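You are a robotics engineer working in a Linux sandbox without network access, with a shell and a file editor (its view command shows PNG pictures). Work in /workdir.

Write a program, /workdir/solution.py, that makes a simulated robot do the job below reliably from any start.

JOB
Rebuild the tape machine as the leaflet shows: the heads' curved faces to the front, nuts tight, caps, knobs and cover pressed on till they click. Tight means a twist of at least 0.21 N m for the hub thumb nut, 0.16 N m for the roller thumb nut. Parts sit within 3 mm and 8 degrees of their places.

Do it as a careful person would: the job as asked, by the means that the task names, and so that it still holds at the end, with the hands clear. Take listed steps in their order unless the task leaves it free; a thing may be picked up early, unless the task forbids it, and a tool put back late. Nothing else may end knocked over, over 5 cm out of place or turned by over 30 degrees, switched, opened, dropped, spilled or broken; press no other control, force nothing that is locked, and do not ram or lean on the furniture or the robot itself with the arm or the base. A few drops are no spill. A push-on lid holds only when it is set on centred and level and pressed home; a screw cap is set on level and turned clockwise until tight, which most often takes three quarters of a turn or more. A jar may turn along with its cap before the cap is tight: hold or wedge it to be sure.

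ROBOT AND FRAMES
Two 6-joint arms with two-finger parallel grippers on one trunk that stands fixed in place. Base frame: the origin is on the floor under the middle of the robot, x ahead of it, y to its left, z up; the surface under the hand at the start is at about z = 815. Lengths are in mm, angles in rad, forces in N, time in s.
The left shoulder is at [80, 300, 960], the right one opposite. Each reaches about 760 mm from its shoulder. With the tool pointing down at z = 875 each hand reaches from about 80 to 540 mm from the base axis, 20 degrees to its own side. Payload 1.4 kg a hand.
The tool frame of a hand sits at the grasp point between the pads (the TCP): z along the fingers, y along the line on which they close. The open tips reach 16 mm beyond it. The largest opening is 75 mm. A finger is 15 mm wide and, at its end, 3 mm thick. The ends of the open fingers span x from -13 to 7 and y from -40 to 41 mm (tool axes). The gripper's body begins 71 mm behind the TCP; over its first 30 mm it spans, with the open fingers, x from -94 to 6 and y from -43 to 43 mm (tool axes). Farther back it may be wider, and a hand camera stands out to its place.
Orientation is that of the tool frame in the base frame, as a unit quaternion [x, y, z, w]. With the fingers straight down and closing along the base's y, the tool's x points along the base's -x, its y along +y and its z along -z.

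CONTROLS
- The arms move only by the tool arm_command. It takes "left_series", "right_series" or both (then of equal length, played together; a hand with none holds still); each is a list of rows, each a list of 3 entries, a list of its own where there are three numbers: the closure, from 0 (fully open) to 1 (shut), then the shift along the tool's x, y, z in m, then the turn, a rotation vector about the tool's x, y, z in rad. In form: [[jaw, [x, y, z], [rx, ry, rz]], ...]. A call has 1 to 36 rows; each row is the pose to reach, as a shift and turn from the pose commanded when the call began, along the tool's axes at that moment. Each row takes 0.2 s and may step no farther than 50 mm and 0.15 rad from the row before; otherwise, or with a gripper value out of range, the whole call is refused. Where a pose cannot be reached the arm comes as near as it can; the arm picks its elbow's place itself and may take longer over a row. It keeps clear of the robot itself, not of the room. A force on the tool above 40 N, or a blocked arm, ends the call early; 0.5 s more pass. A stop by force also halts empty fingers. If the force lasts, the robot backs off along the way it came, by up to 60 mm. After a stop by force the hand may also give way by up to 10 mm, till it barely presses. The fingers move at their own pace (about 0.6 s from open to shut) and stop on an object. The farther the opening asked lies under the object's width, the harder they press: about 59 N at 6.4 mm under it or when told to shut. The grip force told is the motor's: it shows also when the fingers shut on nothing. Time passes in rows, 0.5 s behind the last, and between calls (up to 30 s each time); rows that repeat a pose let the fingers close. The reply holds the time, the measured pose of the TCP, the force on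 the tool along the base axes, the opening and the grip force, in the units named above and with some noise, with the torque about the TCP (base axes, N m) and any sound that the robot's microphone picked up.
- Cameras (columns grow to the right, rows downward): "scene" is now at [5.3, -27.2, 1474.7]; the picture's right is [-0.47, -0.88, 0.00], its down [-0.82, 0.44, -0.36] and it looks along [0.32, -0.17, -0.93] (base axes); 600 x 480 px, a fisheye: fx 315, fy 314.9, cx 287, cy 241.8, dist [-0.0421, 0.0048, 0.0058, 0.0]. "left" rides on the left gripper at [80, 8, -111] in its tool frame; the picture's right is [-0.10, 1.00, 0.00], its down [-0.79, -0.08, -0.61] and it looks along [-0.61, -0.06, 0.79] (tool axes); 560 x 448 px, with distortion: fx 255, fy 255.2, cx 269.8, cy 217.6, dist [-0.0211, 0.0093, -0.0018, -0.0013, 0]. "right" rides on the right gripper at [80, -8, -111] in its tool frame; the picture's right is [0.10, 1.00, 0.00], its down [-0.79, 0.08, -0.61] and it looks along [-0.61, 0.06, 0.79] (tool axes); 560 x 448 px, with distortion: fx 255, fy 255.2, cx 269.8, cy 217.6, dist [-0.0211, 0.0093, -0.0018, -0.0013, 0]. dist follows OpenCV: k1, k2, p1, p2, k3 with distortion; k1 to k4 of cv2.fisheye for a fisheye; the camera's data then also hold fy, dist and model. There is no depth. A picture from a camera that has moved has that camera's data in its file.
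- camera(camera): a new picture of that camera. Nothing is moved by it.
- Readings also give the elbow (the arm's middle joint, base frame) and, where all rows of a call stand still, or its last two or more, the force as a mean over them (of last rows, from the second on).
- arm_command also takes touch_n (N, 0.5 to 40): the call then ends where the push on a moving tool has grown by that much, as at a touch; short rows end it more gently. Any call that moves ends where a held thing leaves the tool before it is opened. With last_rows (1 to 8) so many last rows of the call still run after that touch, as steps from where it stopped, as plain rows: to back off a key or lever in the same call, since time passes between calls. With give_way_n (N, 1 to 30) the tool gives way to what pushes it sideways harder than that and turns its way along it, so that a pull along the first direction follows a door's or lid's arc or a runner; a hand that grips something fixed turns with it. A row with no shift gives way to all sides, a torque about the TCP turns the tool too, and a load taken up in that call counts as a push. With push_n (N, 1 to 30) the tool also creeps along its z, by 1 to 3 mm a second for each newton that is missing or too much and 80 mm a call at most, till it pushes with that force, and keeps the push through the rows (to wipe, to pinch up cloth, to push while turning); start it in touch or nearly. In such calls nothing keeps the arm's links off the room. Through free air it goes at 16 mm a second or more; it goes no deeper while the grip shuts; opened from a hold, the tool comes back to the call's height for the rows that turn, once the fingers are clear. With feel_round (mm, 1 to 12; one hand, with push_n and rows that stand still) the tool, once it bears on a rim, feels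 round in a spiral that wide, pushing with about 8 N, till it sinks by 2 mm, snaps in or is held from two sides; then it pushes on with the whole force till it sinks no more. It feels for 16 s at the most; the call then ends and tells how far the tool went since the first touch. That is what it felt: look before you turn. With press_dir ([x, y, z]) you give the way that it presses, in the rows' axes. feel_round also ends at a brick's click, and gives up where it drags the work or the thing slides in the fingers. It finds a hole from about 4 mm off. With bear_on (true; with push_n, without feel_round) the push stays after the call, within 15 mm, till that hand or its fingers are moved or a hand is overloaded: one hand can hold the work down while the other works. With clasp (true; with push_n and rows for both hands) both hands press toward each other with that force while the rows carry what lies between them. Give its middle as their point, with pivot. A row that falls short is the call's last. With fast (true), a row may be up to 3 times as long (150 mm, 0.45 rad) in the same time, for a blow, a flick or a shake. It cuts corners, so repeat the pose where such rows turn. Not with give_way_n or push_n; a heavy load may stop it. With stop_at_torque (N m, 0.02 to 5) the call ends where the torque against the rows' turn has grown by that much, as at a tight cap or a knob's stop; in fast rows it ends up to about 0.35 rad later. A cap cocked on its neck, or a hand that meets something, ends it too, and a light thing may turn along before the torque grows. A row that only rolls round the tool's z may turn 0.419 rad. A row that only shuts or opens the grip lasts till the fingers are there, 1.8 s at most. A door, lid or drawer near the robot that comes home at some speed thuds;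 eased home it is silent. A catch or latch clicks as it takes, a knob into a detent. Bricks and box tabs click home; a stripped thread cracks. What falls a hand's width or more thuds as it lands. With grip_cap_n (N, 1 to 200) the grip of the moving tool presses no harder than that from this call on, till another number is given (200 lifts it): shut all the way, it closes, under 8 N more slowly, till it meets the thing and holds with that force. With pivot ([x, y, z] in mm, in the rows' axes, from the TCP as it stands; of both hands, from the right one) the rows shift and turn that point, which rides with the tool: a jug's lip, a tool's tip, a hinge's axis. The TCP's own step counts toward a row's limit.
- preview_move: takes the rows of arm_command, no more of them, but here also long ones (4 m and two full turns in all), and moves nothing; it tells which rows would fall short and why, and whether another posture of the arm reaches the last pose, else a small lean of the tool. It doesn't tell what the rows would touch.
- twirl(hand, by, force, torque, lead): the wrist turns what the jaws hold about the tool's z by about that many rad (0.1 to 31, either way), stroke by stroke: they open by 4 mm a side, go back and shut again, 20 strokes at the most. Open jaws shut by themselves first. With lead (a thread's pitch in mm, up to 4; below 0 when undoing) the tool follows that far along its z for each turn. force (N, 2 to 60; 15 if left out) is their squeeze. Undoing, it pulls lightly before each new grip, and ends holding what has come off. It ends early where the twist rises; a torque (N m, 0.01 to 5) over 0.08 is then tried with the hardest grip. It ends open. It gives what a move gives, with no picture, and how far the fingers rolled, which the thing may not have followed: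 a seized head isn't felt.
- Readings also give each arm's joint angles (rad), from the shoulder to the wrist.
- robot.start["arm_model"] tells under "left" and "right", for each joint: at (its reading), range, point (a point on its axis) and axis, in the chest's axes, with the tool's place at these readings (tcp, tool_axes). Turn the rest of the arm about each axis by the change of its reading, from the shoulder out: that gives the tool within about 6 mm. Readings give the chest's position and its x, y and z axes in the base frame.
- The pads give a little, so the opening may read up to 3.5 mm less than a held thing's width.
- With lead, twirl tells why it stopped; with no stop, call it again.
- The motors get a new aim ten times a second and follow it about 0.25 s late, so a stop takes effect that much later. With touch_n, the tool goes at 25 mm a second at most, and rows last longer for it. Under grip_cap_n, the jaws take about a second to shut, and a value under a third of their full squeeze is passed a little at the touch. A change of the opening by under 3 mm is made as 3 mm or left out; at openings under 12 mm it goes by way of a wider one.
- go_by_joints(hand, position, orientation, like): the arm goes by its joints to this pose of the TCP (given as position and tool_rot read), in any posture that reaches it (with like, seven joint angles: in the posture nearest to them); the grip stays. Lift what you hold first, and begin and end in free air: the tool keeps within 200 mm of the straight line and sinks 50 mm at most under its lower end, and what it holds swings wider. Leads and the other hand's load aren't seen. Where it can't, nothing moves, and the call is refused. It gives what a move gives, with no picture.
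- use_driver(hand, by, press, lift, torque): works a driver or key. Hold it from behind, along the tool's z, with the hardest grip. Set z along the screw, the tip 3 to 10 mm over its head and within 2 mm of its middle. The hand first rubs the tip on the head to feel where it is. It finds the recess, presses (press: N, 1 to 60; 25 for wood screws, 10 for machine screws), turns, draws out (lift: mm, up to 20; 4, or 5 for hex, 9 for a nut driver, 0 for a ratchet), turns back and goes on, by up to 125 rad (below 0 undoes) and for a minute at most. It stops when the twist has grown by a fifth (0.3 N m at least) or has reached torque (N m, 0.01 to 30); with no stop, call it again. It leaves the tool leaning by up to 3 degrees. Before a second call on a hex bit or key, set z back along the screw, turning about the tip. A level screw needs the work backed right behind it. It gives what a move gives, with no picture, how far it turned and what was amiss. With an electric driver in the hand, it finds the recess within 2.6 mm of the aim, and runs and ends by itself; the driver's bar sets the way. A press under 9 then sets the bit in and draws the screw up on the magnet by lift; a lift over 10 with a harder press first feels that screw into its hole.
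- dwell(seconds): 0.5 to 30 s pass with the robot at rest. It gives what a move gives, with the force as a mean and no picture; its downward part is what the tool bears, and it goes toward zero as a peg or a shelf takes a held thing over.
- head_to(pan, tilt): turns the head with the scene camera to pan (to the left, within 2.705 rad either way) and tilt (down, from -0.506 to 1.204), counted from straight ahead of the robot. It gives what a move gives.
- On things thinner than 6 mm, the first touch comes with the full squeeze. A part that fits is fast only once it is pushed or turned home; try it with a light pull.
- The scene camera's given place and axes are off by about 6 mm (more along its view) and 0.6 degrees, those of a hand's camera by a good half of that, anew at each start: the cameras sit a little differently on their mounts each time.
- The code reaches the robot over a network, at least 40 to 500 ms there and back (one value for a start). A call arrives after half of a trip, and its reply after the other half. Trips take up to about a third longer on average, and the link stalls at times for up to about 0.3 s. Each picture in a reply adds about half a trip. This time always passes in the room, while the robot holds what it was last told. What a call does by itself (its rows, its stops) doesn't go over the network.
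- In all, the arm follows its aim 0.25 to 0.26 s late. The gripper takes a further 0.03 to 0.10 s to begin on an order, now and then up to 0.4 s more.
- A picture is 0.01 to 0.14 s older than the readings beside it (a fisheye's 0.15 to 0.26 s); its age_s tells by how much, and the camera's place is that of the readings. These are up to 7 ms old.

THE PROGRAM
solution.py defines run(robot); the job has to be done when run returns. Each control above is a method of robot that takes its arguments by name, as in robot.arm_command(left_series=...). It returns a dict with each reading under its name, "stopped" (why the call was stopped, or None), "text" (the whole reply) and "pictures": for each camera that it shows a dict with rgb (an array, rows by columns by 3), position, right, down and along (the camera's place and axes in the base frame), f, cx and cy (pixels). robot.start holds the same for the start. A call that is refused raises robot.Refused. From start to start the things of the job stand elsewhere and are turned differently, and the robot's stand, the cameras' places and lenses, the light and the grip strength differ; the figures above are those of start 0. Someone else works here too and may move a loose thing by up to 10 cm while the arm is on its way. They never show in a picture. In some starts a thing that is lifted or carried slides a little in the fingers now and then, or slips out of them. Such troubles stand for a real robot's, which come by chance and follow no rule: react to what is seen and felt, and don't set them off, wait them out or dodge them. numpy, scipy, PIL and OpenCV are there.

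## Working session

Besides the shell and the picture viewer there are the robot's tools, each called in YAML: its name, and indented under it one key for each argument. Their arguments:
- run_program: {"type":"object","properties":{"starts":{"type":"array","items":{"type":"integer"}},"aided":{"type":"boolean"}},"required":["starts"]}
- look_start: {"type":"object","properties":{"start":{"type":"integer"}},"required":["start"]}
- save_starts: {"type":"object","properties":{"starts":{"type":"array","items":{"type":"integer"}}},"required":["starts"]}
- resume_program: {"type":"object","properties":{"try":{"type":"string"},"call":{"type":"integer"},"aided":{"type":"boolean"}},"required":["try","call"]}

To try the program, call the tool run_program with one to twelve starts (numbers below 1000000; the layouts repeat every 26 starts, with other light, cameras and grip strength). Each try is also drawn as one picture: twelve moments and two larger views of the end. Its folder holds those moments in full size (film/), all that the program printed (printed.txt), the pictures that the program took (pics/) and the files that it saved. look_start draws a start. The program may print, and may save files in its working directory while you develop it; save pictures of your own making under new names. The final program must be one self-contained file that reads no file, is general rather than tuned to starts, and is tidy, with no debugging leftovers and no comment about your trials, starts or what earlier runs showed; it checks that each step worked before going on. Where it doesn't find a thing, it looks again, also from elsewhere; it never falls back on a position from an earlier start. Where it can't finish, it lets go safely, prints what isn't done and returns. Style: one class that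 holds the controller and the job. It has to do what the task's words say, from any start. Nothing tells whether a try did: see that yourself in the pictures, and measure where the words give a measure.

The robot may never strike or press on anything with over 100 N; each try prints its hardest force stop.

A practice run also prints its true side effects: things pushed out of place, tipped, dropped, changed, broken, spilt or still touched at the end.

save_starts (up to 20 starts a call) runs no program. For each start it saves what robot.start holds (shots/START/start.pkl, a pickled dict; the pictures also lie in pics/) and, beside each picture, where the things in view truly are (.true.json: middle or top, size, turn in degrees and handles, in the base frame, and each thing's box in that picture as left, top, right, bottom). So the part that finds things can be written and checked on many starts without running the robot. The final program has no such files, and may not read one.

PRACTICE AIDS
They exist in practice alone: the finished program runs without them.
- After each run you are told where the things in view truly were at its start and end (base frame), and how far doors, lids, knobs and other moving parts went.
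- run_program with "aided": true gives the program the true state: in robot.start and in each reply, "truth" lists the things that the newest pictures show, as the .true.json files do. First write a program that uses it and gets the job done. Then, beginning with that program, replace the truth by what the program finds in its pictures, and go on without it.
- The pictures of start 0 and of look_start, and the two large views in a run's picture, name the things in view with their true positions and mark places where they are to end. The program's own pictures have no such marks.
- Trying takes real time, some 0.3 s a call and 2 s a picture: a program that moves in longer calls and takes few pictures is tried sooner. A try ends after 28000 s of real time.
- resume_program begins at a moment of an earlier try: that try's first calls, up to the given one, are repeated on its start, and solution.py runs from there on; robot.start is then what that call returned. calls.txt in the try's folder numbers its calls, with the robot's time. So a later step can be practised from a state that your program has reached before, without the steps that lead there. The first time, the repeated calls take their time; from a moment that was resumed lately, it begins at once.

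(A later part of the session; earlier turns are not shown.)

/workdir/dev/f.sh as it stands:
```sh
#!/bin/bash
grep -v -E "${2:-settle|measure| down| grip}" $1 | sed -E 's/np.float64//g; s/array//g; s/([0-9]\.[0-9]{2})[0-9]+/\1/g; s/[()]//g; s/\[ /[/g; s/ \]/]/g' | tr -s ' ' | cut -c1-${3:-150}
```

```bash
cd /workdir/dev; cat src/80_job.py src/55_see.py
```

```text
    # -------------------------------------------------------------------------------------------------------- the job

    def get_ready(self):
        """Find the machine and the parts, and let each arm learn its errors from pictures of the deck."""
        for arm in self.arms.values():
            self.follow(arm, np.linspace(arm.angles, self.parking_angles(arm), 25)[1:])
        self.find_deck()
        self.survey_with_head()
        for arm in self.arms.values():
            self.use(arm)
            foot = carried(arm.base, arm.foot[None])[0] * (1, 1, 0)
            distance, bearing = np.linalg.norm(foot), np.arctan2(-foot[1], -foot[0])
            for out, height, turn, pitch in ((480, 150, 0, 0.3), (440, 120, -0.7, 0.1), (400, 120, 0.7, -0.1)):
                place = foot * (1 - min(out, distance + (out - 480) * 0.75) / distance) + height * UP
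                tools = pose(place, tool_axes(bearing + turn * arm.side, pitch + np.arange(10) * 0.06))
                self.travel(arm, tools[np.argmax(joint_room(arm, angles_for(arm, tools)) > 0.03)])
                self.observe(self.look(arm))
            if len(arm.sightings) < 2:
                raise Trouble(f"the {arm.hand} hand's camera does not see the deck")

    def choose(self, kind, seats):
        """The part and the seat to go on with.  Where no such part is known, look for one."""
        if not self.loose_parts(kind):
            self.take_stock(kind)

        def cost(part, seat):
            if part.seat is not None:
                return -np.inf if part.seat is seat else np.inf
            side = seat[1, 3] - np.mean([other[1, 3] for other in seats])
            return (-side * part.pose[1, 3] / 100 + 100 * part.moves - 300 * min(part.sharpness, 0.3)
                    + 150 * (self.working.side * carried(self.deck, part.pose[None, :3, 3])[0, 1] < 0))

        return min(((part, seat) for part in self.loose_parts(kind) for seat in seats), key=lambda pair: cost(*pair))

    def advance(self, part, seat):
        """Take a part one move nearer to being fitted."""
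        kind, off = part.kind, (part.pose - seat)[:3, 3]
        on_post = part.seat is seat and np.hypot(*off[:2]) < 1.5 and off[2] < (2.8 if kind is COVER else entry_height(seat) - 1)
        if on_post and kind.fit == "screw":
            part.seated = self.tighten(part)
            return
        if on_post and kind.fit == "click" and part.failures < 3:
            part.failures += 1
            part.seated = self.press_home(part)
            return
        plan = self.plan_move(part, seat)
        say('==',kind.name,self.robot.t,len(self.robot.log),part.pose[:2,3].round(),plan.direct,plan.pick and (plan.pick.arm.hand,round(plan.pick.cost,1),round(plan.cost,1),'pitch',pitch_of(plan.pick.hold).round(1),'blind'*bool(plan.pick.blind))) #DBG
        if plan.pick is None:
            part.moves += 1
            self.observe(self.look_at(part))
            raise Trouble(f"no hand can take hold of the {kind.name}")
        if not self.approach(part, plan.pick):
            say('  changed',part.kind.name,part.pose[:2,3].round()) #DBG
            return
        self.pick_up(part, plan.pick)
        if plan.direct:
            self.set_on_post(plan.pick.arm, seat)
            part.failures = 0
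            part.seated = self.sits_home(plan.pick.arm, part) and (kind.fit == "loose" or kind.fit == "click" and self.clicked)
        else:
            self.put_down(plan.pick.arm, plan.frame)

    def free_hand(self, arm, keep, **options):
        """Stand a part that is still held in a safe place, unless it is of the kind to keep, and let go of anything else."""
        part = arm.load
        self.send(arm, arm.aim[None], may_stop=True)
        if part and arm.opening < 5:
            arm.load = None
            self.forget(part, part.pose, self.tool(arm))
        elif part and part.kind is not keep:
            for seat in pose(SEATS[part.kind.name]):
                above = (self.held_pose(arm) - seat)[:3, 3]
                if np.hypot(*above[:2]) < 15 and above[2] < entry_height(seat) + 5:
                    self.move_straight(arm, raised(self.relaxed(arm), entry_height(seat) + 20 - above[2]), 12)
            self.stow(arm, **options)
        elif not part and arm.jaw == 0 and arm.opening > 5:
            self.set_jaw(arm, arm.opening + 9, wait=False)
            self.move_straight(arm, raised(self.aimed(arm), 25), 15)

    def recover(self, trouble, keep=None, **options):
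        """Get ready to go on after a mishap."""
        if trouble:
            print(f"Trying again: {trouble}.")
        for arm in self.arms.values():
            for _ in range(3):
                with suppress(Trouble):
                    self.free_hand(arm, keep, **options)
                    break

    def fit_all(self, kind, seats):
        """Fit the parts of one kind, trying again after each mishap."""
        for _ in range(20 * len(seats)):
            part, seat = self.choose(kind, seats)
            try:
                self.advance(part, seat)
            except Trouble as trouble:
                say('  TROUBLE',self.robot.t,trouble) #DBG
                self.recover(trouble)
            if part.seated:
                seats = [other for other in seats if other is not seat]
            if not seats:
                return
        raise Trouble(f"a {kind.name} could not be fitted")

    def run(self):
        steps = list(LEAFLET_STEPS)
        try:
            self.get_ready()
            self.clear_awkward_parts()
            while steps:
                name, places, height = steps[0]
                self.fit_all(KINDS[name], [pose((*place, height)) for place in places])
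                steps.pop(0)
            print("The tape machine is rebuilt.")
        except Trouble as trouble:
            print(f"Stopped: {trouble}.  Not done: {', '.join(name for name, _, _ in steps)}.")
        for arm in self.arms.values():
            with suppress(Trouble):
                self.park(arm)


def run(robot):
    TapeMachineJob(robot).run()

    # ------------------------------------------------------------------------------------------- what is on the table

    def blockers(self, view):
        """All that may hide a loose part in a picture."""
        solids = [solid for solid in self.fixtures if solid[7] > TABLE] + [
            solid for part in self.parts if part.pose[2, 3] > TABLE + 30 for solid in part_solids(part.kind, part.pose)]
        for arm in self.arms.values():
            joints = carried(arm.base, arm_frames(arm, arm.angles)[1])
            hand = carried(self.tool(arm), np.array([(-20, 0, -25), (-45, 0, -90), (60, 0, -115)], float))
            for x, y, z in np.vstack([*np.linspace(joints[:-1], joints[1:], 4), hand]):
                if np.linalg.norm((x, y, z) - view.pose[:3, 3]) > 220 or arm is not view.arm:
                    solids.append(block(x, y, 60, 60, z - 55, z + 55))
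        return solids

    def observe(self, view):
        """Bring the list of things on the table up to date with a picture.  Returns those that it shows."""
        if not read_colours(view, self.table, self.blockers(view)):
            return []
        eye, reach, shown = view.pose[:3, 3], view.focal[0] * (4.0 if view.fisheye else 2.2), []
        ranges = np.linalg.norm(self.spots - eye, axis=1)
        clear = (sample(view.depth, project(view, self.spots + 10 * UP)) > ranges - 10) & (ranges < reach)
        self.sharpness = np.maximum(self.sharpness, clear * view.focal[0] / ranges)
        loose = [part for part in self.parts if part.pose[2, 3] < TABLE + 30 and part.in_hand is None]
        for matches in find_parts(view, self.spots[ranges < reach]):
            best = max(matches, key=lambda match: match.score)
            gaps = [np.linalg.norm((part.pose - best.pose)[:3, 3]) / max(26, part.kind.radius + 6, best.kind.radius + 6) for part in loose]
            part = loose[np.argmin(gaps)] if min(gaps, default=1) < 1 else new_part(best.kind, best.pose)
            shares = np.array([self.fit_standing(view, part, match.pose, (3, 3, 1, 0.15), match.kind).share
                               if match.score > 0.3 * best.score else 0 for match in matches])
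            merits = np.array([match.score / best.score for match in matches]).clip(0) + 1.5 * shares
            known = part in self.parts and part.kind is matches[np.argmax(merits)].kind
            if shares[np.argmax(merits)] < (0.3 if known else 0.5) or part in shown:
                continue
            shown.append(part)
            if part not in self.parts:
                self.parts.append(part)
            distance = np.linalg.norm(best.pose[:3, 3] - eye)
            sharpness = best.shown / best.whole * view.focal[0] / distance
            part.votes = part.votes + sharpness ** 3 * merits
            match = matches[self.likeliest(part)]
            sharpness *= (best.shown / best.whole) ** 2 * (1 if view.located or distance < 260 else 0.3)
            if sharpness > 0.6 * part.sharpness or match.kind is not part.kind:
                part.kind, part.pose, part.sharpness = match.kind, match.pose, max(sharpness, part.sharpness)
        for part in loose:
            distance = np.linalg.norm(part.pose[:3, 3] - eye)
            if part not in shown and view.focal[0] / distance > min(0.7, part.sharpness):
                spots = project(view, carried(part.pose, FACES[part.kind.name][:, :3]))
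                visible = sample(view.open.astype(np.float32), spots) > 0.9
                if visible.mean() > 0.5 and sample(view.explained, spots)[visible].mean() > 0.8:
                    self.forget(part)
        return shown

    def wanted(self, kind):
        """How many parts of a kind have still to be fitted."""
        return COUNTS[kind.name] - sum(part.kind is kind and part.seated for part in self.parts)

    def likeliest(self, part):
        """The number of the kind that fits a thing best.  Kinds that are all fitted come second."""
        return np.argmax(part.votes * [1 if self.wanted(kind) else 0.75 for kind in KINDS.values()])

    def forget(self, part, *frames):
        """Give up a part's place; the table round it, and round other poses, wants looking at again."""
        self.parts = [other for other in self.parts if other is not part]
        for frame in frames or [part.pose]:
            self.sharpness[np.linalg.norm((self.spots - frame[:3, 3])[:, :2], axis=1) < 150] = 0

    def survey_with_head(self):
        for arm in self.arms.values():
            self.park(arm)
        views = [self.look_with_head(np.arctan2(*self.deck[1::-1, 3]) / 2 + pan, 0.95) for pan in (-0.45, 0.45, 0)]
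        for view in views:
            self.locate(view, np.diag([8] * 3 + [0.015] * 3) ** 2)
        if self.spots is None:
            readable = [view for view in views if read_colours(view, self.table, self.blockers(view))]
            self.table, solids = find_furnishings(readable, self.fixtures[-1])
            self.fixtures += solids
            spots = plan_grid((-400, -800), (500, 800), 4, TABLE).reshape(-1, 3)
            self.spots = spots[self.on_table(spots, 6) & (distances(spots + 10 * UP, self.fixtures, 8) > 4) & (self.reaches(spots).min(0) < 800)]
            self.sharpness = np.zeros(len(self.spots))
        for view in views:
            self.observe(view)

    def on_table(self, points, margin):
        x, y, yaw, deep, wide = self.table[:5]
        return (np.abs((points - (x, y, 0)) @ about(2, yaw))[..., :2] < (deep - margin, wide - margin)).all(-1)

    def viewpoints(self, arm):
        """Joint angles at which a hand stands in free air with its camera looking down."""
        if arm.viewpoints is None:
            swing, bend, rise, pitch, yaw, roll = np.random.default_rng(0).uniform(
                (-1.1, 0, 0.1, -0.5, -0.5, -1.95), (1.1, 1, 0.9, 1.1, 0.5, 1.95), (9000, 6)).T
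            elbow = 0.45 + 1.7 * bend ** 2
            angles = vectors(swing, np.pi / 2 - rise - elbow / 2, elbow, rise - elbow / 2 - np.pi / 2 - pitch, yaw, roll)
            tools = true_tool(arm, angles)
            angles = angles[(joint_room(arm, angles) > 0.08) & (arm.side * carried(self.deck, tools[:, :3, 3])[:, 1] > -120)
                            & (tools[:, 2, 3] > 65) & (tools[:, 2, 3] < 330) & ((tools @ arm.mount)[:, 2, 2] < -0.35)]
            arm.viewpoints = angles[self.clearance(arm, angles, FULL_OPENING, self.fixtures, most=40) > 22][:2500]
        return arm.viewpoints

    def look_for(self, points, wanted=0.0, arms=None):
        """Take the picture that adds most to the sharpness, in pixels per mm, with which points have been seen."""
        options = []
        for arm in arms or self.arms.values():
            angles, view, load = self.viewpoints(arm), arm.last_view, self.load_points(arm)
            opening = arm.opening if arm.load else FULL_OPENING
            cameras = self.camera_pose(arm, angles, arm.errors)
            eyes, lens = cameras[:, None, :3, 3], Record(**{**vars(view), "pose": np.eye(4)})
            lens.hidden = outlines(lens, [carried(inverse(arm.mount), body) for body in gripper_bodies(opening) + [load] * bool(arm.load)], 15)
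            lens.hidden[:20] = lens.hidden[:, :20] = lens.hidden[:, -20:] = 1
            seen = in_sight(lens, carried(inverse(cameras), points)) & unblocked(points, eyes, self.walls(), 4)
            sharpness = np.minimum(view.focal[0] / np.linalg.norm(points - eyes, axis=-1), 1.2) * unit(eyes - points)[..., 2] ** 0.3
            gains = (seen * np.maximum(sharpness - wanted, 0)).sum(1)
            gains *= 1 + 0.3 * in_sight(lens, carried(inverse(cameras), DECK_CORNERS)).mean(1) + 0.1 * (arm is self.working)
            best = np.argsort(-gains)[:300]
            best = best[np.argmax(self.clearance(arm, angles[best], opening, self.solids(), load, 20) > 15)]
            options.append((gains[best], arm, best))
        _, arm, index = max(options, key=lambda option: option[0])
        angles, arm.viewpoints = arm.viewpoints[index], np.delete(arm.viewpoints, index, 0)
        self.use(arm)
        arm.jaw = 0 if arm.load else FULL_OPENING
        self.travel(arm, true_tool(arm, angles))
        return self.look(arm)

    def survey_with_hands(self):
        """Look once at what has been seen worst."""
        urgent = np.flatnonzero(self.sharpness < 0.2)
        chosen = np.r_[urgent[::1 + len(urgent) // 250], np.arange(0, len(self.spots), 1 + len(self.spots) // 150)]
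        self.observe(self.look_for(self.spots[chosen] + 12 * UP, self.sharpness[chosen]))

    def look_at(self, part, arm=None):
        return self.look_for(carried(part.pose, part_hull(part.kind)[::5] * (1, 1, 0.5) + part.kind.height / 2 * UP), arms=arm and [arm])

    def loose_parts(self, *kinds):
        return [part for part in self.parts if part.kind in kinds and not part.seated]

    def take_stock(self, *kinds):
        """Look about till enough parts of these kinds are known.  Things of which there are too many are looked at first."""
        inspected = []
        for attempt in range(40):
            missing = [kind.name for kind in kinds if len(self.loose_parts(kind)) < self.wanted(kind)]
            if not missing:
                return
            say('  search',missing,attempt,(self.sharpness<0.2).sum()) #DBG
            doubtful = [part for part in self.loose_parts(*KINDS.values()) if part not in inspected and part.seat is None
                        and len(self.loose_parts(part.kind)) > self.wanted(part.kind)]
            if attempt % 13 == (0 if len(kinds) == 1 else 12):
                self.sharpness *= 0.3 if attempt else 1
                self.survey_with_head()
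            elif doubtful:
                inspected.append(min(doubtful, key=lambda part: part.sharpness))
                self.observe(self.look_at(inspected[-1]))
            else:
                self.survey_with_hands()
        if not all(self.loose_parts(kind) for kind in kinds):
            raise Trouble(f"no {missing[0]} was found")
```

```bash
cd /workdir/dev; for n in 1 10 17 23 25; do echo "=== $n"; ./f.sh ../runs/026_start$n/out.txt 'settle|measure| down ' 150 | head -48; done
```

```text
=== 1
READY 71.8 1 MISS reel table[180 92]; MISS hub thumb nut[142 -209]
 search ['reel table', 'hub thumb nut'] 0 3241
 search ['reel table'] 1 1598
== aside hub thumb nut 117.3 34 [140. -208.] 'right', 8.4, 9.1, [-120., 320., -75.]
 grip 30.6 32.8 [-0.08 -0.7 1.88]
 held 44 False [0.5 -0.4 -0.] [0.1 -0. 0. -0.2] 69 69 
== aside reel table 159.5 47 [177. 91.] 'right', 13.5, 15.3, [-60., -380., -75.]
== push reel table 196.7 59 [178. 91.] 'right', -0.62, False, [0., 1.], 135, 52, 6.1, [-0.35, 0.11, 0.93]
== rake right 196.7 59 [-129. -285. -75.] inf
== aside head cover 196.7 59 [-129. -285.] 'right', 0.0, 1.2, [-60., -400., -75.]
 grip 40.2 41.0 [0.74 -0.18 1. ]
 held 67 False [-0.6 -0.5 -0.2] [-0. -0.7 -0.5 0.] 90 100 
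== push reel table 228.8 70 [178. 91.] 'right', -0.62, False, [0., 1.], 135, 52, 6.1, [-0.35, 0.11, 0.93]
== rake right 228.8 70 [-60. -400. -75.] 0.68
 grip 40.4 41.0 [-0.43 -0.12 -0.27]
== push reel table 242.6 75 [178. 91.] 'right', -0.62, True, [0., 1.], 135, 87, 6.1, [-0.35, 0.11, 0.93]
 held 77 True [-1.2 -0.6 -0.2] [0.2 0.3 0.3 -0.2] 65 74 
 lowered [-1.26 -0.71 -4.21] [-4.2 0.9 -0.1]
 pushed 0.0 [-0.33 0.14 0.04] [2.8 -1. -0.2]
 pushed 35.0 [-0.88 3.44 2.4] [12.4 -1.1 -1.]
 pushed 70.0 [0.64 0.43 -0.62] [0.1 -0.1 0.5]
 pushed 105.0 [0.89 -0.88 2.15] [9.8 0. -1.2]
 pushed 140.0 [0.23 0.61 -3.11] [-4.9 -1.1 -0.1]
 held 86 False [-0.5 -0.2 -0.3] [0.1 -0. -0.1 -0.2] 71 74 
 search ['level knob'] 0 1195
 held 92 False [1.4 0.9 -1.8] [-0.2 -2. 0.6 -1.1] 60 74 
END 313.0 []
REAL 544 {'arm_command': 199, 'head_to': 8, 'dwell': 5, 'camera': 52} cpu 100 sim 313.0
=== 10
READY 70.2 10 capstan sleeve->roller thumb nut; MISS hub thumb nut[-43 219]; EXTRA head cover[-232 94]
== push guide roller 70.2 28 [-145. -10.] 'right', -1.45, False, [0., -1.], 135, 81, 6.1, [-0.11, -0. , 0.99]
== rake right 70.2 28 [-159. -327. -75.] inf
== aside head cover 70.2 28 [-159. -327.] 'right', 5.8, 6.4, [-100., -340., -75.]
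== push guide roller 102.7 30 [-145. -10.] 'right', -1.45, False, [0., -1.], 135, 81, 6.1, [-0.11, -0. , 0.99]
== rake right 102.7 30 [-233. 95. -75.] inf
== aside head cover 102.7 30 [-233. 95.] None
 TROUBLE 102.7 no hand can take hold of the head cover
== push head cover 147.2 35 [-233. 95.] False
== push guide roller 147.2 35 [-145. -10.] 'right', -1.45, False, [0., -1.], 135, 81, 6.1, [-0.11, -0. , 0.99]
== rake right 147.2 35 [-233. 95. -75.] inf
== aside head cover 147.2 35 [-233. 95.] None
 TROUBLE 147.2 no hand can take hold of the head cover
== push head cover 179.0 37 [-233. 95.] False
== push guide roller 179.0 37 [-145. -10.] 'right', -1.45, False, [0., -1.], 135, 81, 6.1, [-0.11, -0. , 0.99]
== rake right 179.0 37 [-233. 95. -75.] inf
== aside head cover 179.0 37 [-233. 95.] None
 TROUBLE 179.0 no hand can take hold of the head cover
== push head cover 200.2 39 [-233. 95.] False
== push guide roller 200.2 39 [-145. -10.] 'right', -1.45, False, [0., -1.], 135, 81, 6.1, [-0.11, -0. , 0.99]
== rake right 200.2 39 [-233. 95. -75.] inf
== aside head cover 200.2 39 [-233. 95.] None
 TROUBLE 200.2 no hand can take hold of the head cover
== push head cover 216.2 41 [-233. 95.] False
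== push guide roller 216.2 41 [-145. -10.] 'right', -1.45, False, [0., -1.], 135, 81, 6.1, [-0.11, -0. , 0.99]
== rake right 216.2 41 [-233. 95. -75.] inf
== aside head cover 216.2 41 [-233. 95.] None
 TROUBLE 216.2 no hand can take hold of the head cover
== push head cover 231.9 43 [-233. 95.] False
 search ['hub thumb nut'] 0 8085
 search ['hub thumb nut'] 1 4551
 search ['hub thumb nut'] 2 4339
 search ['hub thumb nut'] 3 4339
 search ['hub thumb nut'] 4 6633
 search ['hub thumb nut'] 5 4437
== aside head cover 283.9 59 [-177. -422.] 'right', 12.7, 13.7, [ 0., -300., -75.]
 grip 33.2 63.6 [-0.29 0.13 0.57]
 held 67 True [-1.5 -0.7 -12.1] [-0.1 0.1 -1.6 -0.2] 8 117 
END 329.5 ['guide roller', [-145.0, -11.0], 'head cover', [-233.0, 95.0]]
REAL 702 {'arm_command': 160, 'head_to': 8, 'dwell': 4, 'camera': 33} cpu 219 sim 329.5
=== 17
READY 72.3 17 
== aside reel table 108.8 32 [178. 139.] 'left', 13.4, 15.2, [ 0., 400., -75.]
 grip 0.0 56.0 [-2.05 -0.87 -2.06]
 TROUBLE 141.3 what the fingers met is not as wide as the reel table
 search ['reel table'] 0 3295
== push reel table 150.5 46 [179. 119.] 'left', -1.05, False, [0., 1.], 135, 51, 7.0, [-0.11, 0. , 0.99]
== rake left 150.5 46 [-141. -263. -75.] inf
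== aside head cover 150.5 46 [-141. -263.] 'left', 0.1, 1.2, [ 0., 400., -75.]
== push reel table 161.7 48 [179. 119.] []
== push reel table 161.7 48 [179. 119.] []
== push reel table 161.7 48 [179. 119.] []
== push reel table 161.7 48 [179. 119.] []
== push reel table 161.7 48 [179. 119.] []
 search ['head cover', 'roller thumb nut'] 0 11221
 search ['head cover'] 1 7961
 search ['head cover'] 2 10224
 search ['head cover', 'pinch roller'] 3 9882
 search ['head cover'] 4 7513
 search ['head cover'] 5 1352
 search ['head cover'] 6 824
 search ['roller thumb nut'] 7 362
 search ['roller thumb nut'] 8 143
 search ['head cover'] 9 128
 search ['head cover'] 10 128
 search ['head cover'] 11 128
 search ['head cover', 'guide roller'] 12 4048
 search ['head cover'] 13 212
 search ['roller thumb nut'] 14 212
 search ['roller thumb nut'] 15 212
 search ['roller thumb nut'] 16 212
 search ['roller thumb nut'] 17 207
 search ['roller thumb nut'] 18 136
 search ['roller thumb nut'] 19 136
 search ['roller thumb nut'] 20 136
 search ['roller thumb nut'] 21 136
 search ['roller thumb nut'] 22 136
 search ['roller thumb nut'] 23 136
 search ['roller thumb nut'] 24 134
 search ['roller thumb nut'] 25 134
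 search ['roller thumb nut'] 26 1824
 search ['roller thumb nut'] 27 222
 search ['roller thumb nut'] 28 125
 search ['roller thumb nut'] 29 118
 search ['roller thumb nut'] 30 118
 search ['roller thumb nut'] 31 118
 search ['roller thumb nut'] 32 118
 search ['roller thumb nut'] 33 118
 search ['roller thumb nut'] 34 118
=== 23
READY 62.9 23 pinch roller->hub thumb nut; MISS capstan sleeve[-83 208]
== push guide roller 90.8 31 [270. 334.] 'left', -0.62, False, [-1., -0.], 120.0, 91, 7.0, [-0.32, -0.11, 0.94]
== rake left 90.8 31 [-123. -333. -75.] inf
== aside head cover 90.8 31 [-123. -333.] 'right', 0.3, 30.3, [-120., -360., -75.]
 grip 40.4 41.0 [0.37 -0.42 1.01]
 held 40 False [0.7 0.3 -0.6] [0.2 -1.8 0.1 -0.5] 84 100 
== push guide roller 127.3 43 [270. 334.] 'left', -0.62, False, [-1., -0.], 120.0, 91, 7.0, [-0.32, -0.11, 0.94]
== rake left 127.3 43 [-121. -360. -75.] inf
== aside head cover 127.3 43 [-121. -360.] 'right', 0.0, 30.0, [-100., -380., -75.]
 grip 40.4 41.0 [0.14 0.16 0.66]
 held 50 False [-0.1 0.4 -0.5] [-0.3 0.6 -0. -0.3] 97 100 
== push guide roller 148.6 53 [270. 334.] 'left', -0.62, False, [-1., -0.], 120.0, 91, 7.0, [-0.32, -0.11, 0.94]
== rake left 148.6 53 [-99. -379. -75.] inf
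== aside head cover 148.6 53 [-99. -379.] 'right', 0.2, 30.5, [100., -360., -75.]
 grip 40.4 41.0 [3.02 0.08 3.15]
 held 60 False [0.9 0.3 -7.4] [1.6 -1.1 0.5 -0.2] 92 100 
== push guide roller 173.0 63 [270. 334.] 'left', -0.62, False, [-1., -0.], 120.0, 91, 7.0, [-0.32, -0.11, 0.94]
== rake left 173.0 63 [102. -360. -75.] inf
== aside head cover 173.0 63 [102. -360.] None
 TROUBLE 173.0 no hand can take hold of the head cover
== push reel table 183.4 67 [187. 17.] 'left', -1.05, False, [0., 1.], 135, 83, 7.0, [-0.32, 0.22, 0.92]
== rake left 183.4 67 [102. -360. -75.] inf
== aside head cover 183.4 67 [102. -360.] None
 TROUBLE 183.4 no hand can take hold of the head cover
== push guide roller 190.6 69 [271. 334.] 'left', -0.62, False, [-1., -0.], 120.0, 92, 7.0, [-0.32, -0.11, 0.94]
== rake left 190.6 69 [102. -360. -75.] inf
== aside head cover 190.6 69 [102. -360.] None
 TROUBLE 190.6 no hand can take hold of the head cover
== push reel table 195.3 71 [187. 17.] 'left', -1.05, False, [0., 1.], 135, 83, 7.0, [-0.32, 0.22, 0.92]
== rake left 195.3 71 [102. -360. -75.] inf
== aside head cover 195.3 71 [102. -360.] None
 TROUBLE 195.3 no hand can take hold of the head cover
== push guide roller 200.9 73 [271. 334.] 'left', -0.62, False, [-1., -0.], 120.0, 92, 7.0, [-0.32, -0.11, 0.94]
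== rake left 200.9 73 [102. -360. -75.] inf
== aside head cover 200.9 73 [102. -360.] None
 TROUBLE 200.9 no hand can take hold of the head cover
== push reel table 204.0 75 [187. 17.] 'left', -1.05, False, [0., 1.], 135, 83, 7.0, [-0.32, 0.22, 0.92]
== rake left 204.0 75 [102. -360. -75.] inf
== aside head cover 204.0 75 [102. -360.] None
 TROUBLE 204.0 no hand can take hold of the head cover
== push guide roller 207.8 77 [271. 334.] 'left', -0.62, False, [-1., -0.], 120.0, 92, 7.0, [-0.32, -0.11, 0.94]
== rake left 207.8 77 [102. -360. -75.] inf
== aside head cover 207.8 77 [102. -360.] None
 TROUBLE 207.8 no hand can take hold of the head cover
== push reel table 211.2 79 [187. 17.] 'left', -1.05, False, [0., 1.], 135, 83, 7.0, [-0.32, 0.22, 0.92]
== rake left 211.2 79 [102. -360. -75.] inf
== aside head cover 211.2 79 [102. -360.] None
 TROUBLE 211.2 no hand can take hold of the head cover
=== 25
READY 65.0 25 MISS playback head[41 216]; EXTRA head cover[-230 45]; EXTRA pinch roller[-228 -170]
== push pinch roller 65.0 28 [-142. 14.] 'left', -1.45, False, [0., -1.], 135, 62, 6.0, [-0.11, 0.12, 0.99]
== rake left 65.0 28 [-137. -333. -75.] inf
== aside head cover 65.0 28 [-137. -333.] 'right', 2.5, 6.0, [ 0., -130., 0.]
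 grip 41.8 43.0 [0.28 0.47 0.17]
== push capstan sleeve 129.7 40 [-182. 143.] 'left', -1.45, False, [0.13, 0.99], 135.0, 35, 7.0, [0.26, 0.31, 0.91]
== rake left 129.7 40 [-231. 46. -75.] inf
== aside head cover 129.7 40 [-231. 46.] None
 TROUBLE 129.7 no hand can take hold of the head cover
== push head cover 174.2 45 [-231. 46.] False
== push pinch roller 199.4 47 [-229. -170.] None
== push pinch roller 199.4 47 [-142. 14.] 'left', -1.45, False, [0., -1.], 135, 57, 6.0, [-0.11, 0.12, 0.99]
== rake left 199.4 47 [-231. 46. -75.] inf
== aside head cover 199.4 47 [-231. 46.] None
 TROUBLE 199.4 no hand can take hold of the head cover
== push capstan sleeve 231.2 49 [-182. 143.] 'left', -1.45, False, [0.13, 0.99], 135.0, 35, 7.0, [0.26, 0.31, 0.91]
== rake left 231.2 49 [-231. 46. -75.] inf
== aside head cover 231.2 49 [-231. 46.] None
 TROUBLE 231.2 no hand can take hold of the head cover
== push head cover 253.6 51 [-231. 46.] False
== push pinch roller 253.6 51 [-229. -170.] None
== push pinch roller 253.6 51 [-142. 14.] 'left', -1.45, False, [0., -1.], 135, 57, 6.0, [-0.11, 0.12, 0.99]
== rake left 253.6 51 [-231. 46. -75.] inf
== aside head cover 253.6 51 [-231. 46.] None
 TROUBLE 253.6 no hand can take hold of the head cover
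== push capstan sleeve 285.2 53 [-182. 143.] 'left', -1.45, False, [0.13, 0.99], 135.0, 35, 7.0, [0.26, 0.31, 0.91]
== rake left 285.2 53 [-231. 46. -75.] inf
== aside head cover 285.2 53 [-231. 46.] None
 TROUBLE 285.2 no hand can take hold of the head cover
== push head cover 299.3 55 [-231. 46.] False
== push pinch roller 299.3 55 [-229. -170.] None
== push pinch roller 299.3 55 [-142. 14.] 'left', -1.45, False, [0., -1.], 135, 57, 6.0, [-0.11, 0.12, 0.99]
== rake left 299.3 55 [-231. 46. -75.] inf
== aside head cover 299.3 55 [-231. 46.] None
 TROUBLE 299.3 no hand can take hold of the head cover
== push capstan sleeve 327.6 57 [-182. 143.] 'left', -1.45, False, [0.13, 0.99], 135.0, 35, 7.0, [0.26, 0.31, 0.91]
== rake left 327.6 57 [-231. 46. -75.] inf
== aside head cover 327.6 57 [-231. 46.] None
 TROUBLE 327.6 no hand can take hold of the head cover
== push head cover 341.5 59 [-231. 46.] False
== push pinch roller 341.5 59 [-229. -170.] None
== push pinch roller 341.5 59 [-142. 14.] 'left', -1.45, False, [0., -1.], 135, 57, 6.0, [-0.11, 0.12, 0.99]
== rake left 341.5 59 [-231. 46. -75.] inf
== aside head cover 341.5 59 [-231. 46.] None
 TROUBLE 341.5 no hand can take hold of the head cover
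== push capstan sleeve 370.9 61 [-182. 143.] 'left', -1.45, False, [0.13, 0.99], 135.0, 35, 7.0, [0.26, 0.31, 0.91]
== rake left 370.9 61 [-231. 46. -75.] inf
== aside head cover 370.9 61 [-231. 46.] None
```

```bash
cd /workdir/dev; cat t61.py; cat lib.py | head -90; cat ec.py; sed -n 1,228p src/45_find.py
```

```text
from lib import *
import sys
run=sys.argv[1]; V=run_views(run); ims=[]
for c in map(int,sys.argv[2:]):
    im=V[c].image[::-1,::-1].copy() if V[c].hand else V[c].image.copy(); im=np.ascontiguousarray(im.astype(np.uint8)); cv2.putText(im,str(c),(2,14),0,.5,(255,255,0),1); ims.append(im)
save('m.png',grid(ims,min(len(ims),3) if len(ims)!=4 else 2))
"""offline: the program's code, plus replay of logged runs"""
import build,pickle,glob,json,os
def say(*a): pass
exec(compile(build.source(),'src','exec'))
np.set_printoptions(precision=2,suppress=True,linewidth=200)
def save(n,rgb): cv2.imwrite(n,np.ascontiguousarray(np.clip(rgb,0,255).astype(np.uint8)[...,::-1]))
def load(run):
    d=f'/workdir/runs/{run}'; L=pickle.load(open(d+'/log.pkl','rb'))
    fs=sorted((f for f in glob.glob(d+'/pics/*.png') if not os.path.basename(f).startswith('000_')),key=lambda f:int(os.path.basename(f).split('_')[0])); i=0
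    for n,k,r in L[1:]:
        for c,p in r['pictures'].items():
            p['file']=fs[i]; assert fs[i].endswith(c+'.png'); i+=1
    return L
def rgb(p): return cv2.imread(p['file'])[...,::-1]
class Refused(Exception): pass
class Replay:
    Refused=Refused
    def __init__(s,run): s.L=load(run); s.start=s.L[0][2]; s.i=0; s.t=0; s.log=[]
    def __getattr__(s,n):
        def f(**k):
            s.i+=1
            if s.i>=len(s.L): raise EOFError
            m,kk,r=s.L[s.i]
            if m!=n: raise EOFError(f'diverged at {s.i}: {m} vs {n}')
            s.t=r.get('time',s.t); s.last=r
            return {**r,'pictures':{c:{**p,'rgb':rgb(p)} for c,p in r['pictures'].items()}}
        return f
def grid(ims,cols):
    H=max(i.shape[0] for i in ims);W=max(i.shape[1] for i in ims)
    M=np.zeros((-(-len(ims)//cols)*H,cols*W,3),np.uint8)
    for k,i in enumerate(ims): M[k//cols*H:k//cols*H+i.shape[0],k%cols*W:k%cols*W+i.shape[1]]=np.clip(i,0,255)
    return M
def cached(n):
    C=pickle.load(open(f'/workdir/dev/cache/{n}.pkl','rb'))
    C['views']=[Record(**{**w,'image':w['image'].astype(np.float32),'hidden':w['hidden'].astype(np.uint8)}) for w in C['views']]
    C['arms']={h:Record(**a) for h,a in C['arms'].items()}
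    return Record(**C)
def crop(v,p,half_mm,size=200,rot=None):
    """crop round a 3D point"""
    c=project(v,np.array([p],float))[0]; dist=np.linalg.norm(v.pose[:3,3]-p); s=half_mm/dist*v.focal[0]/(size/2)
    if rot is None: rot=not v.fisheye
    g=(np.arange(size)-size/2+.5)*s*(-1 if rot else 1)
    m=np.stack(np.broadcast_arrays(c[0]+g[None],c[1]+g[:,None]),-1).astype(np.float32)
    im=cv2.remap(v.image,m[...,0],m[...,1],cv2.INTER_CUBIC)
    return im,(lambda q:(project(v,q)-c)/s*(-1 if rot else 1)+size/2-.5)
def run_views(run):
    L=load(run); V={}
    for i,w in pickle.load(open(f'/workdir/runs/{run}/views.pkl','rb')).items():
        v=Record(**w); p,=L[i][2]['pictures'].values(); v.image=rgb(p).astype(np.float32); v.truth=L[i][2].get('truth'); v.arm=None
        v.hidden=outlines(v,[carried(v.tool,b) for b in gripper_bodies(v.opening)],3) if v.hand else np.zeros(v.image.shape[:2],np.uint8); V[i]=v
    return V
def overlay(v,kind,F,half=None,size=200,label='',more=()):
    im,f=crop(v,F[:3,3]+kind.height/2*UP,half or kind.radius*1.3+8,size); im=np.ascontiguousarray(np.clip(im,0,255).astype(np.uint8))
    for G,col in ((F,(255,0,255)),*((G,(0,255,0)) for G in more)):
        for p in f(carried(G,part_edges(kind,(inverse(G)@v.pose)[:3,3])[:,:3])): cv2.circle(im,(int(round(p[0])),int(round(p[1]))),0,col,1)
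    cv2.putText(im,str(label),(2,11),0,.38,(255,255,0),1); return im
def state(run,tag='ready'):
    d=pickle.load(open(f'/workdir/runs/{run}/state_{tag}.pkl','rb')); J=TapeMachineJob.__new__(TapeMachineJob); vars(J).update(d)
    J.parts=[Record(**{**p,'kind':KINDS[p['kind']]}) for p in J.parts]
    J.arms={h:Record(**{**a,'last_view':Record(**a['last_view'],image=np.zeros((448,560,3)),hidden=np.zeros((448,560),np.uint8))}) for h,a in J.arms.items()}; J.working=J.arms['left']; return J
def check(J,part):
    t=truth_of(J,J.robot,part.kind.name,(part.pose if part.seat is None else part.seat)[:3,3]); return '' if t is None else f'T{t[0].round()} {t[2]}'
TapeMachineJob.check=check
def report(J):
    n,d,T=J.layout; out=[]; used=set()
    for name,x,y,yaw in T:
        if name not in KINDS: continue
        c=np.array([x,y])-d; e,j=min((np.linalg.norm(p.pose[:2,3]-c),j) for j,p in enumerate(J.parts)); p=J.parts[j]
        if e>25: out.append(f"MISS {name}{c.astype(int)}"); continue
        used.add(j)
        if p.kind.name!=name: out.append(f"{name}->{p.kind.name}")
        elif e>12: out.append(f"off {name} {e:.0f}")
    return '; '.join(out+[f'EXTRA {p.kind.name}{p.pose[:2,3].astype(int)}' for j,p in enumerate(J.parts) if j not in used])
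def set_layout(J,robot):
    T=robot.start['truth']
    n=max(LAYOUTS,key=lambda n:sum(any(t['name']==u[0] and abs(t['centre'][0]-u[1])+abs(t['centre'][1]-u[2])<4 for u in LAYOUTS[n][1]) for t in T))
    d,T=LAYOUTS[n]; d=np.array((d[0]-1,d[1]-3)); J.true_deck=np.r_[d,815.]; J.layout=(n,d,T)


# ---------------------------------------------------------------------------------------------------- finding things

def part_faces(kind):
    """Spots on a part, as rows of place (3), normal (3), area and the number of their paint."""
    top, side, patch = (list(PAINTS).index(kind.paints[i]) for i in (0, 1, -1))
    half, step = kind.box or (kind.grip / 2,) * 2, max(2.5, kind.radius / 5.5)
    x, y = (np.ravel(a) for a in np.meshgrid(*((np.arange(n) + 0.5) / n * 2 * h - h for h in half for n in [round(2 * h / step)])))
    area, radius, paint = 4 * half[0] * half[1] / len(x), np.hypot(x, y), np.full(len(x), top)
    if kind.box:
        along, head = np.linspace(-0.8, 0.8, 5), kind.name != "head cover"
        rim = np.vstack([vectors(*pair, 0) for s in (1, -1) for pair in ((along, s), (s, along))])
        normals, rim = np.trunc(rim), rim * (*half, 0)
        plain = (rim[:, 0] > -5.5) | (not head)
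        rim, normals = rim[plain], normals[plain]
        widths, kept = np.abs(normals[:, :2]) @ half[::-1] * 2 / 5, (x > head_front(y)) | (not head)
        paint[x < -5.5] = patch
    else:
        normals = circle(14)
        rim, widths = normals * half[0], np.full(14, 2 * np.pi * half[0] / 14)
        kept = (radius < half[0] - 0.5) & (radius > kind.profile[-1, 0])
        if kind.name == "pinch roller":
            paint[radius < 9.3] = patch
    faces = [np.column_stack([vectors(x, y, kind.height), np.tile(UP, (len(x), 1)), np.full(len(x), area), paint])[kept]]
    for share in (0.2, 0.5, 0.8)[kind.fit == "screw":]:
        faces.append(np.column_stack([rim + share * kind.height * UP, normals, widths * kind.height / 3, np.full(len(rim), side)]))
    return np.vstack(faces)


FACES = {name: part_faces(kind) for name, kind in KINDS.items()}


def tones(image):
    """Colours as brightness, redness and greenness."""
    red, green, blue = np.moveaxis(np.log(image + 8), -1, 0)
    return np.stack([(red + green + blue) / 3, red - blue, green - (red + blue) / 2], -1)


def tone_density(tone, paint):
    """How likely tones, taken against the table's, are for a paint: its middle tone and its spread."""
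    middle, spread = np.array(paint, np.float32).reshape(2, 3)
    return (1 + (((tone - middle) / spread) ** 2).sum(-1) / 5) ** -4 * (0.073 / spread.prod())


def head_spots():
    """Spots on a head, as rows of place (3), normal (3) and 1 where they are coloured, 0 where they are steel."""
    across, along, heights = np.array([-9.5, -5, 0, 5, 9.5]), np.array([[-2.0], [3], [8]]), np.array([[5.0], [11], [18]])
    patches = [(vectors(-8, across / 2, 23), UP, 0), (vectors(head_front(across), across, heights), unit(vectors(-1, across / 9, 0)), 0),
               (vectors(along, 0.8 * across, 23), UP, 1), (vectors(11.5, 0.8 * across, heights), (1, 0, 0), 1)]
    patches += [(vectors(along.T, 12 * side, heights), (0, side, 0), 1) for side in (1, -1)]
    return np.vstack([np.concatenate([places, normals + 0 * places, coloured + 0 * places[..., :1]], -1).reshape(-1, 7)
                      for places, normals, coloured in patches])


HEAD_SPOTS = head_spots()


def face_contrast(view, kind, frame):
    """How much more of its colour a head shows on its body than on its steel face, where a pose has these."""
    if kind.name not in HEAD_HUES:
        return 0.3
    places = carried(frame, HEAD_SPOTS[:, :3])
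    facing = np.maximum(((HEAD_SPOTS[:, 3:6] @ frame[:3, :3].T) * unit(view.pose[:3, 3] - places)).sum(1) - 0.1, 0) + 1e-6
    hues = tones(sample(view.image, project(view, places))) @ HEAD_HUES[kind.name]
    body, face = facing * HEAD_SPOTS[:, 6], facing * (1 - HEAD_SPOTS[:, 6])
    return np.clip((np.average(hues, weights=body) - np.average(hues, weights=face)) * min(face.sum() / 0.3, 1), -0.15, 0.3)


def merit(view, kind, fit):
    """How well a fit shows a part."""
    return fit.hits * fit.share * (0.3 + face_contrast(view, kind, fit.pose))


def lines_of_sight(view):
    """The direction in which every other pixel of every other row looks."""
    def direction(slopes):
        size = np.linalg.norm(slopes, axis=-1, keepdims=True) + 1e-9
        return np.concatenate([slopes * np.sin(size) / size, np.cos(size)] if view.fisheye else [slopes, 1 + 0 * size], -1)

    wanted = np.stack(np.meshgrid(*(np.arange(0.5, count, 2) for count in view.image.shape[1::-1])), -1)
    slopes = (wanted - view.centre) / view.focal
    for _ in range(4):
        slopes += (wanted - pixels(view, direction(slopes))) / view.focal
    return unit(direction(slopes)) @ view.pose[:3, :3].T


def read_colours(view, table, solids):
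    """Note for each pixel how far it can see, whether it shows bare table or case, and how much it speaks for each paint."""
    def enlarged(layer):
        return cv2.resize(layer.astype(np.float32), view.image.shape[1::-1], interpolation=cv2.INTER_NEAREST)

    eye, rays = view.pose[:3, 3], lines_of_sight(view)
    to_table = (TABLE - eye[2]) / np.minimum(rays[..., 2], -1e-3)
    blocked = first_hits(eye, rays, solids, 2.0)
    blocked[rays @ view.pose[:3, 2] < 0.45] = 0
    view.depth = enlarged(np.minimum(blocked, 2000)) * (view.hidden == 0)
    ground = eye + rays * to_table[..., None]
    view.solids, margin = [[*solid[:6], TABLE - 50, solid[7]] for solid in solids if solid[6] == TABLE], 6 if view.located else 14
    clear = (to_table < first_hits(eye, rays, view.solids, margin)) & (to_table < blocked)
    view.open = (enlarged(clear & (distances(ground - 20 * UP, [table]) < -4)) > 0) & (view.hidden == 0)
    case = (enlarged(first_hits(eye, rays, view.solids[:1], margin) < np.minimum(to_table, blocked)) > 0) & (view.hidden == 0)
    shaded = enlarged(distances(ground + UP, [solid for solid in solids if solid[4] > 100 and solid[7] > TABLE + 30], 60) < 60)
    tone = tones(cv2.GaussianBlur(view.image, (0, 0), 0.6))
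    near = view.open & (enlarged((np.abs(ground[..., :2] - (20, 0)) < (210, 560)).all(-1)) > 0)
    if near.sum() < 2000:
        return False
    tone -= np.median(tone[near], 0)
    for widening in (2.5, 1.5):
        bare = np.exp(-((tone / np.multiply(BARE_TABLE[3:], widening)) ** 2).sum(-1) / 2) * view.open
        sums = cv2.GaussianBlur(cv2.resize(np.dstack([tone * bare[..., None], bare]), None, None, 0.125, 0.125, cv2.INTER_AREA), (0, 0), 5)
        tone -= cv2.resize(sums[..., :3] / (sums[..., 3:] + 0.02), view.image.shape[1::-1])
    tone[view.image.min(2) > 238] = (0.6, 0.5, -0.035)
    table_only, other = 0.9 * tone_density(tone, BARE_TABLE), 0.1 * tone_density(tone, ANY_PAINT)
    bare = table_only + 0.15 * (np.maximum(shaded, case) * sum(tone_density(tone, paint) for paint in SHADOWS)
                                + case * sum(tone_density(tone, paint) for paint in CASE_PAINTS))
    view.tone, view.known = tone, view.open | case
    view.bare, view.explained = ((density / (density + other) * view.known).astype(np.float32) for density in (bare, table_only))
    view.evidence = [(np.log(0.15 + 0.85 * tone_density(tone, paint) / (bare + other)) * np.where(view.known, 1, 0.25)).astype(np.float32)
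                     for paint in PAINTS.values()]
    return True


def likeness(view, kind, frames):
    """For a part at each of the poses: how much the colours speak for it, the area that shows, and its whole area."""
    faces = FACES[kind.name]
    points = carried(frames, faces[:, :3])
    toward = view.pose[:3, 3] - points
    spots, distance = project(view, points), np.linalg.norm(toward, axis=-1)
    area = np.maximum(((faces[:, 3:6] @ np.swapaxes(frames[:, :3, :3], 1, 2)) * toward).sum(-1), 0) / distance * faces[:, 6]
    shown = area * (sample(view.depth, spots) > distance - 4)
    score = sum((sample(view.evidence[int(paint)], spots[:, faces[:, 7] == paint]) * shown[:, faces[:, 7] == paint]).sum(1)
                for paint in set(faces[:, 7]))
    return score, shown.sum(1), area.sum(1)


def best_match(view, kind, places):
    """The pose near some places at which a part fits the colours best."""
    yaws = np.arange(0, np.pi * (1 if kind.name == "head cover" else 2), np.pi / 6) if kind.box else np.zeros(1)
    frames = pose(places[:, None], about(2, yaws)).reshape(-1, 4, 4)
    step, match = max(3.0, kind.radius / 6), None
    while step > 0.6:
        score, shown, whole = likeness(view, kind, frames)
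        score += 150 * np.minimum(distances(carried(frames, part_hull(kind)[::2]), view.solids).min(1) + 3, 0)
        best = np.argmax(score)
        if match and score[best] < match.score + 1:
            step /= 2
        match = Record(kind=kind, pose=frames[best], score=score[best], shown=shown[best], whole=whole[best])
        turns = np.array([0, 1, -1] if kind.box else [0]) * step / kind.radius
        frames = (match.pose @ pose(NEIGHBOURS[:, None] * step, about(2, turns))).reshape(-1, 4, 4)
    return match


def find_parts(view, places):
    """What stands at any of the places: for each thing, the best match of every kind."""
    eye, found = view.pose[:3, 3], []
    foreign = cv2.GaussianBlur(view.known - view.bare, (0, 0), 1)
    in_view = sample(view.depth, project(view, places + 14 * UP)) > np.linalg.norm(places - eye, axis=-1) - 20
    places = places[in_view & (np.max([sample(foreign, project(view, places + height * UP)) for height in (8, 13)], 0) > 0.4)]
    if not 0 < len(places) < 30000:
        return found
    scores = np.max([likeness(view, kind, pose(places))[0] for kind in KINDS.values() if kind.name != "head cover"], 0)
    for _ in range(40):
        if scores.max() < 40:
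            break
        place = places[np.argmax(scores)]
        off = np.linalg.norm(places - place, axis=1)
        matches = [best_match(view, kind, places[off < kind.radius + 4][::1 + int(kind.radius ** 2 / 150)]) for kind in KINDS.values()]
        best = max(matches, key=lambda match: match.score)
        hull = carried(best.pose, part_hull(best.kind))
        covered, around = (outlines(view, [hull], margin) for margin in (2, int(6 + 12 * view.focal[0] / np.linalg.norm(place - eye))))
        around = (around > covered) & view.known
        if (best.score > 0.6 * best.shown and best.shown > 0.2 * best.whole and view.known[covered > 0].mean() > 0.3
                and view.bare[around].sum() > 0.4 * around.sum()):
            found.append(matches)
            view.explained = np.maximum(view.explained, covered)
            for layer in view.evidence:
                layer[covered > 0] = np.minimum(layer[covered > 0], 0)
        scores[(off < 8) | (sample(covered, project(view, places + 10 * UP)) > 0)] = 0
    return found


def leaflet_solids(frame):
    """The leaflet leans back on its stand; the frame lies in the middle of its front edge."""
    return [block(*(frame[:2, 3] + frame[:2, 0] * (96 + 12 * step)), 96 - 12 * step, 210, TABLE, TABLE + 53 * (step + 1), heading_of(frame))
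            for step in range(5)]


def find_furnishings(views, shelf):
    """The table's top, which may run on under the robot's shelf, and as solids the leaflet and the other large things on it."""
    def foreignness(points):
        """1 where the pictures show no bare table, -1 where they do, 0 where they can't tell."""
        return np.mean([sample(view.open * (1 - 2 * view.explained), project(view, points)) for view in views], 0)

    grid = plan_grid((-500, -1000), (900, 1000), 5, TABLE)
    shown = foreignness(grid)
    count, labels, sizes, _ = cv2.connectedComponentsWithStats(cv2.erode((shown < -0.2).astype(np.uint8), np.ones((5, 5))))
    near = [label for label in range(1, count) if sizes[label, 4] > 200 and np.abs(grid[labels == label][:, :2]).max(1).min() < 300]
    top = grid[np.isin(labels, near)]
    top = np.vstack([top, top[distances(top * (1, 1, 0), [shelf], 60) < 50] - (40, 0, 0)])
    centre, size, turn = cv2.minAreaRect(top[:, :2].astype(np.float32))
    table = block(*centre, size[0] / 2 + 10, size[1] / 2 + 10, TABLE - 100, TABLE, np.radians(turn))

    along = np.linspace(-200, 200, 21)
    rises = np.linspace(5, 60, 8)
    inner = np.vstack([vectors(2, along, 5)] + [vectors(rises * 0.45, side * 203, rises) for side in (1, -1)])
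    outer = np.vstack([vectors(-8, along, 0)] + [vectors(rises * 0.45, side * 222, rises) for side in (1, -1)])
    frames = pose(plan_grid((130, -450), (480, 450), 10, TABLE).reshape(-1, 1, 3), about(2, np.arange(-0.5, 0.51, 0.05))).reshape(-1, 4, 4)
    for step in (5, 3, 2, 1, 0):
        scores = np.concatenate([(foreignness(carried(some, inner)) - foreignness(carried(some, outer))).mean(1)
                                 for some in np.array_split(frames, 1 + len(frames) // 5000)])
        leaflet = frames[np.argmax(scores)]
        frames = (leaflet @ pose(NEIGHBOURS[:, None] * step, about(2, np.array([0, 1, -1]) * step / 250))).reshape(-1, 4, 4)
    solids = leaflet_solids(leaflet) if scores.max() > 0.4 else []

    covered = (shown > 0) & (distances(grid - 20 * UP, [table], 1) < -5)
    for view in views:
        covered &= unblocked(grid, view.pose[:3, 3], solids, 10)
    thickness = 5 * cv2.distanceTransform(cv2.morphologyEx(covered.astype(np.uint8), cv2.MORPH_CLOSE, np.ones((3, 3))), cv2.DIST_L2, 5)
    while thickness.max() > 48:
        middle = grid.reshape(-1, 3)[np.argmax(thickness)]
        ring = circle(40)
        middles = middle + plan_grid((-40, -40), (41, 41), 3, 0).reshape(-1, 1, 3)
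        contrast = foreignness(middles + ring * (SPOOL_RADIUS - 5) + 12 * UP) - foreignness(middles + ring * (SPOOL_RADIUS + 9) + 6 * UP)
        middle, radius = middles[np.argmax(contrast.mean(1)), 0], max(thickness.max(), SPOOL_RADIUS) + 8
        solids.append(cylinder(*middle[:2], radius, TABLE, TABLE + 18))
        thickness[np.linalg.norm(grid - middle, axis=-1) < radius + 20] = 0
    return table, solids
```

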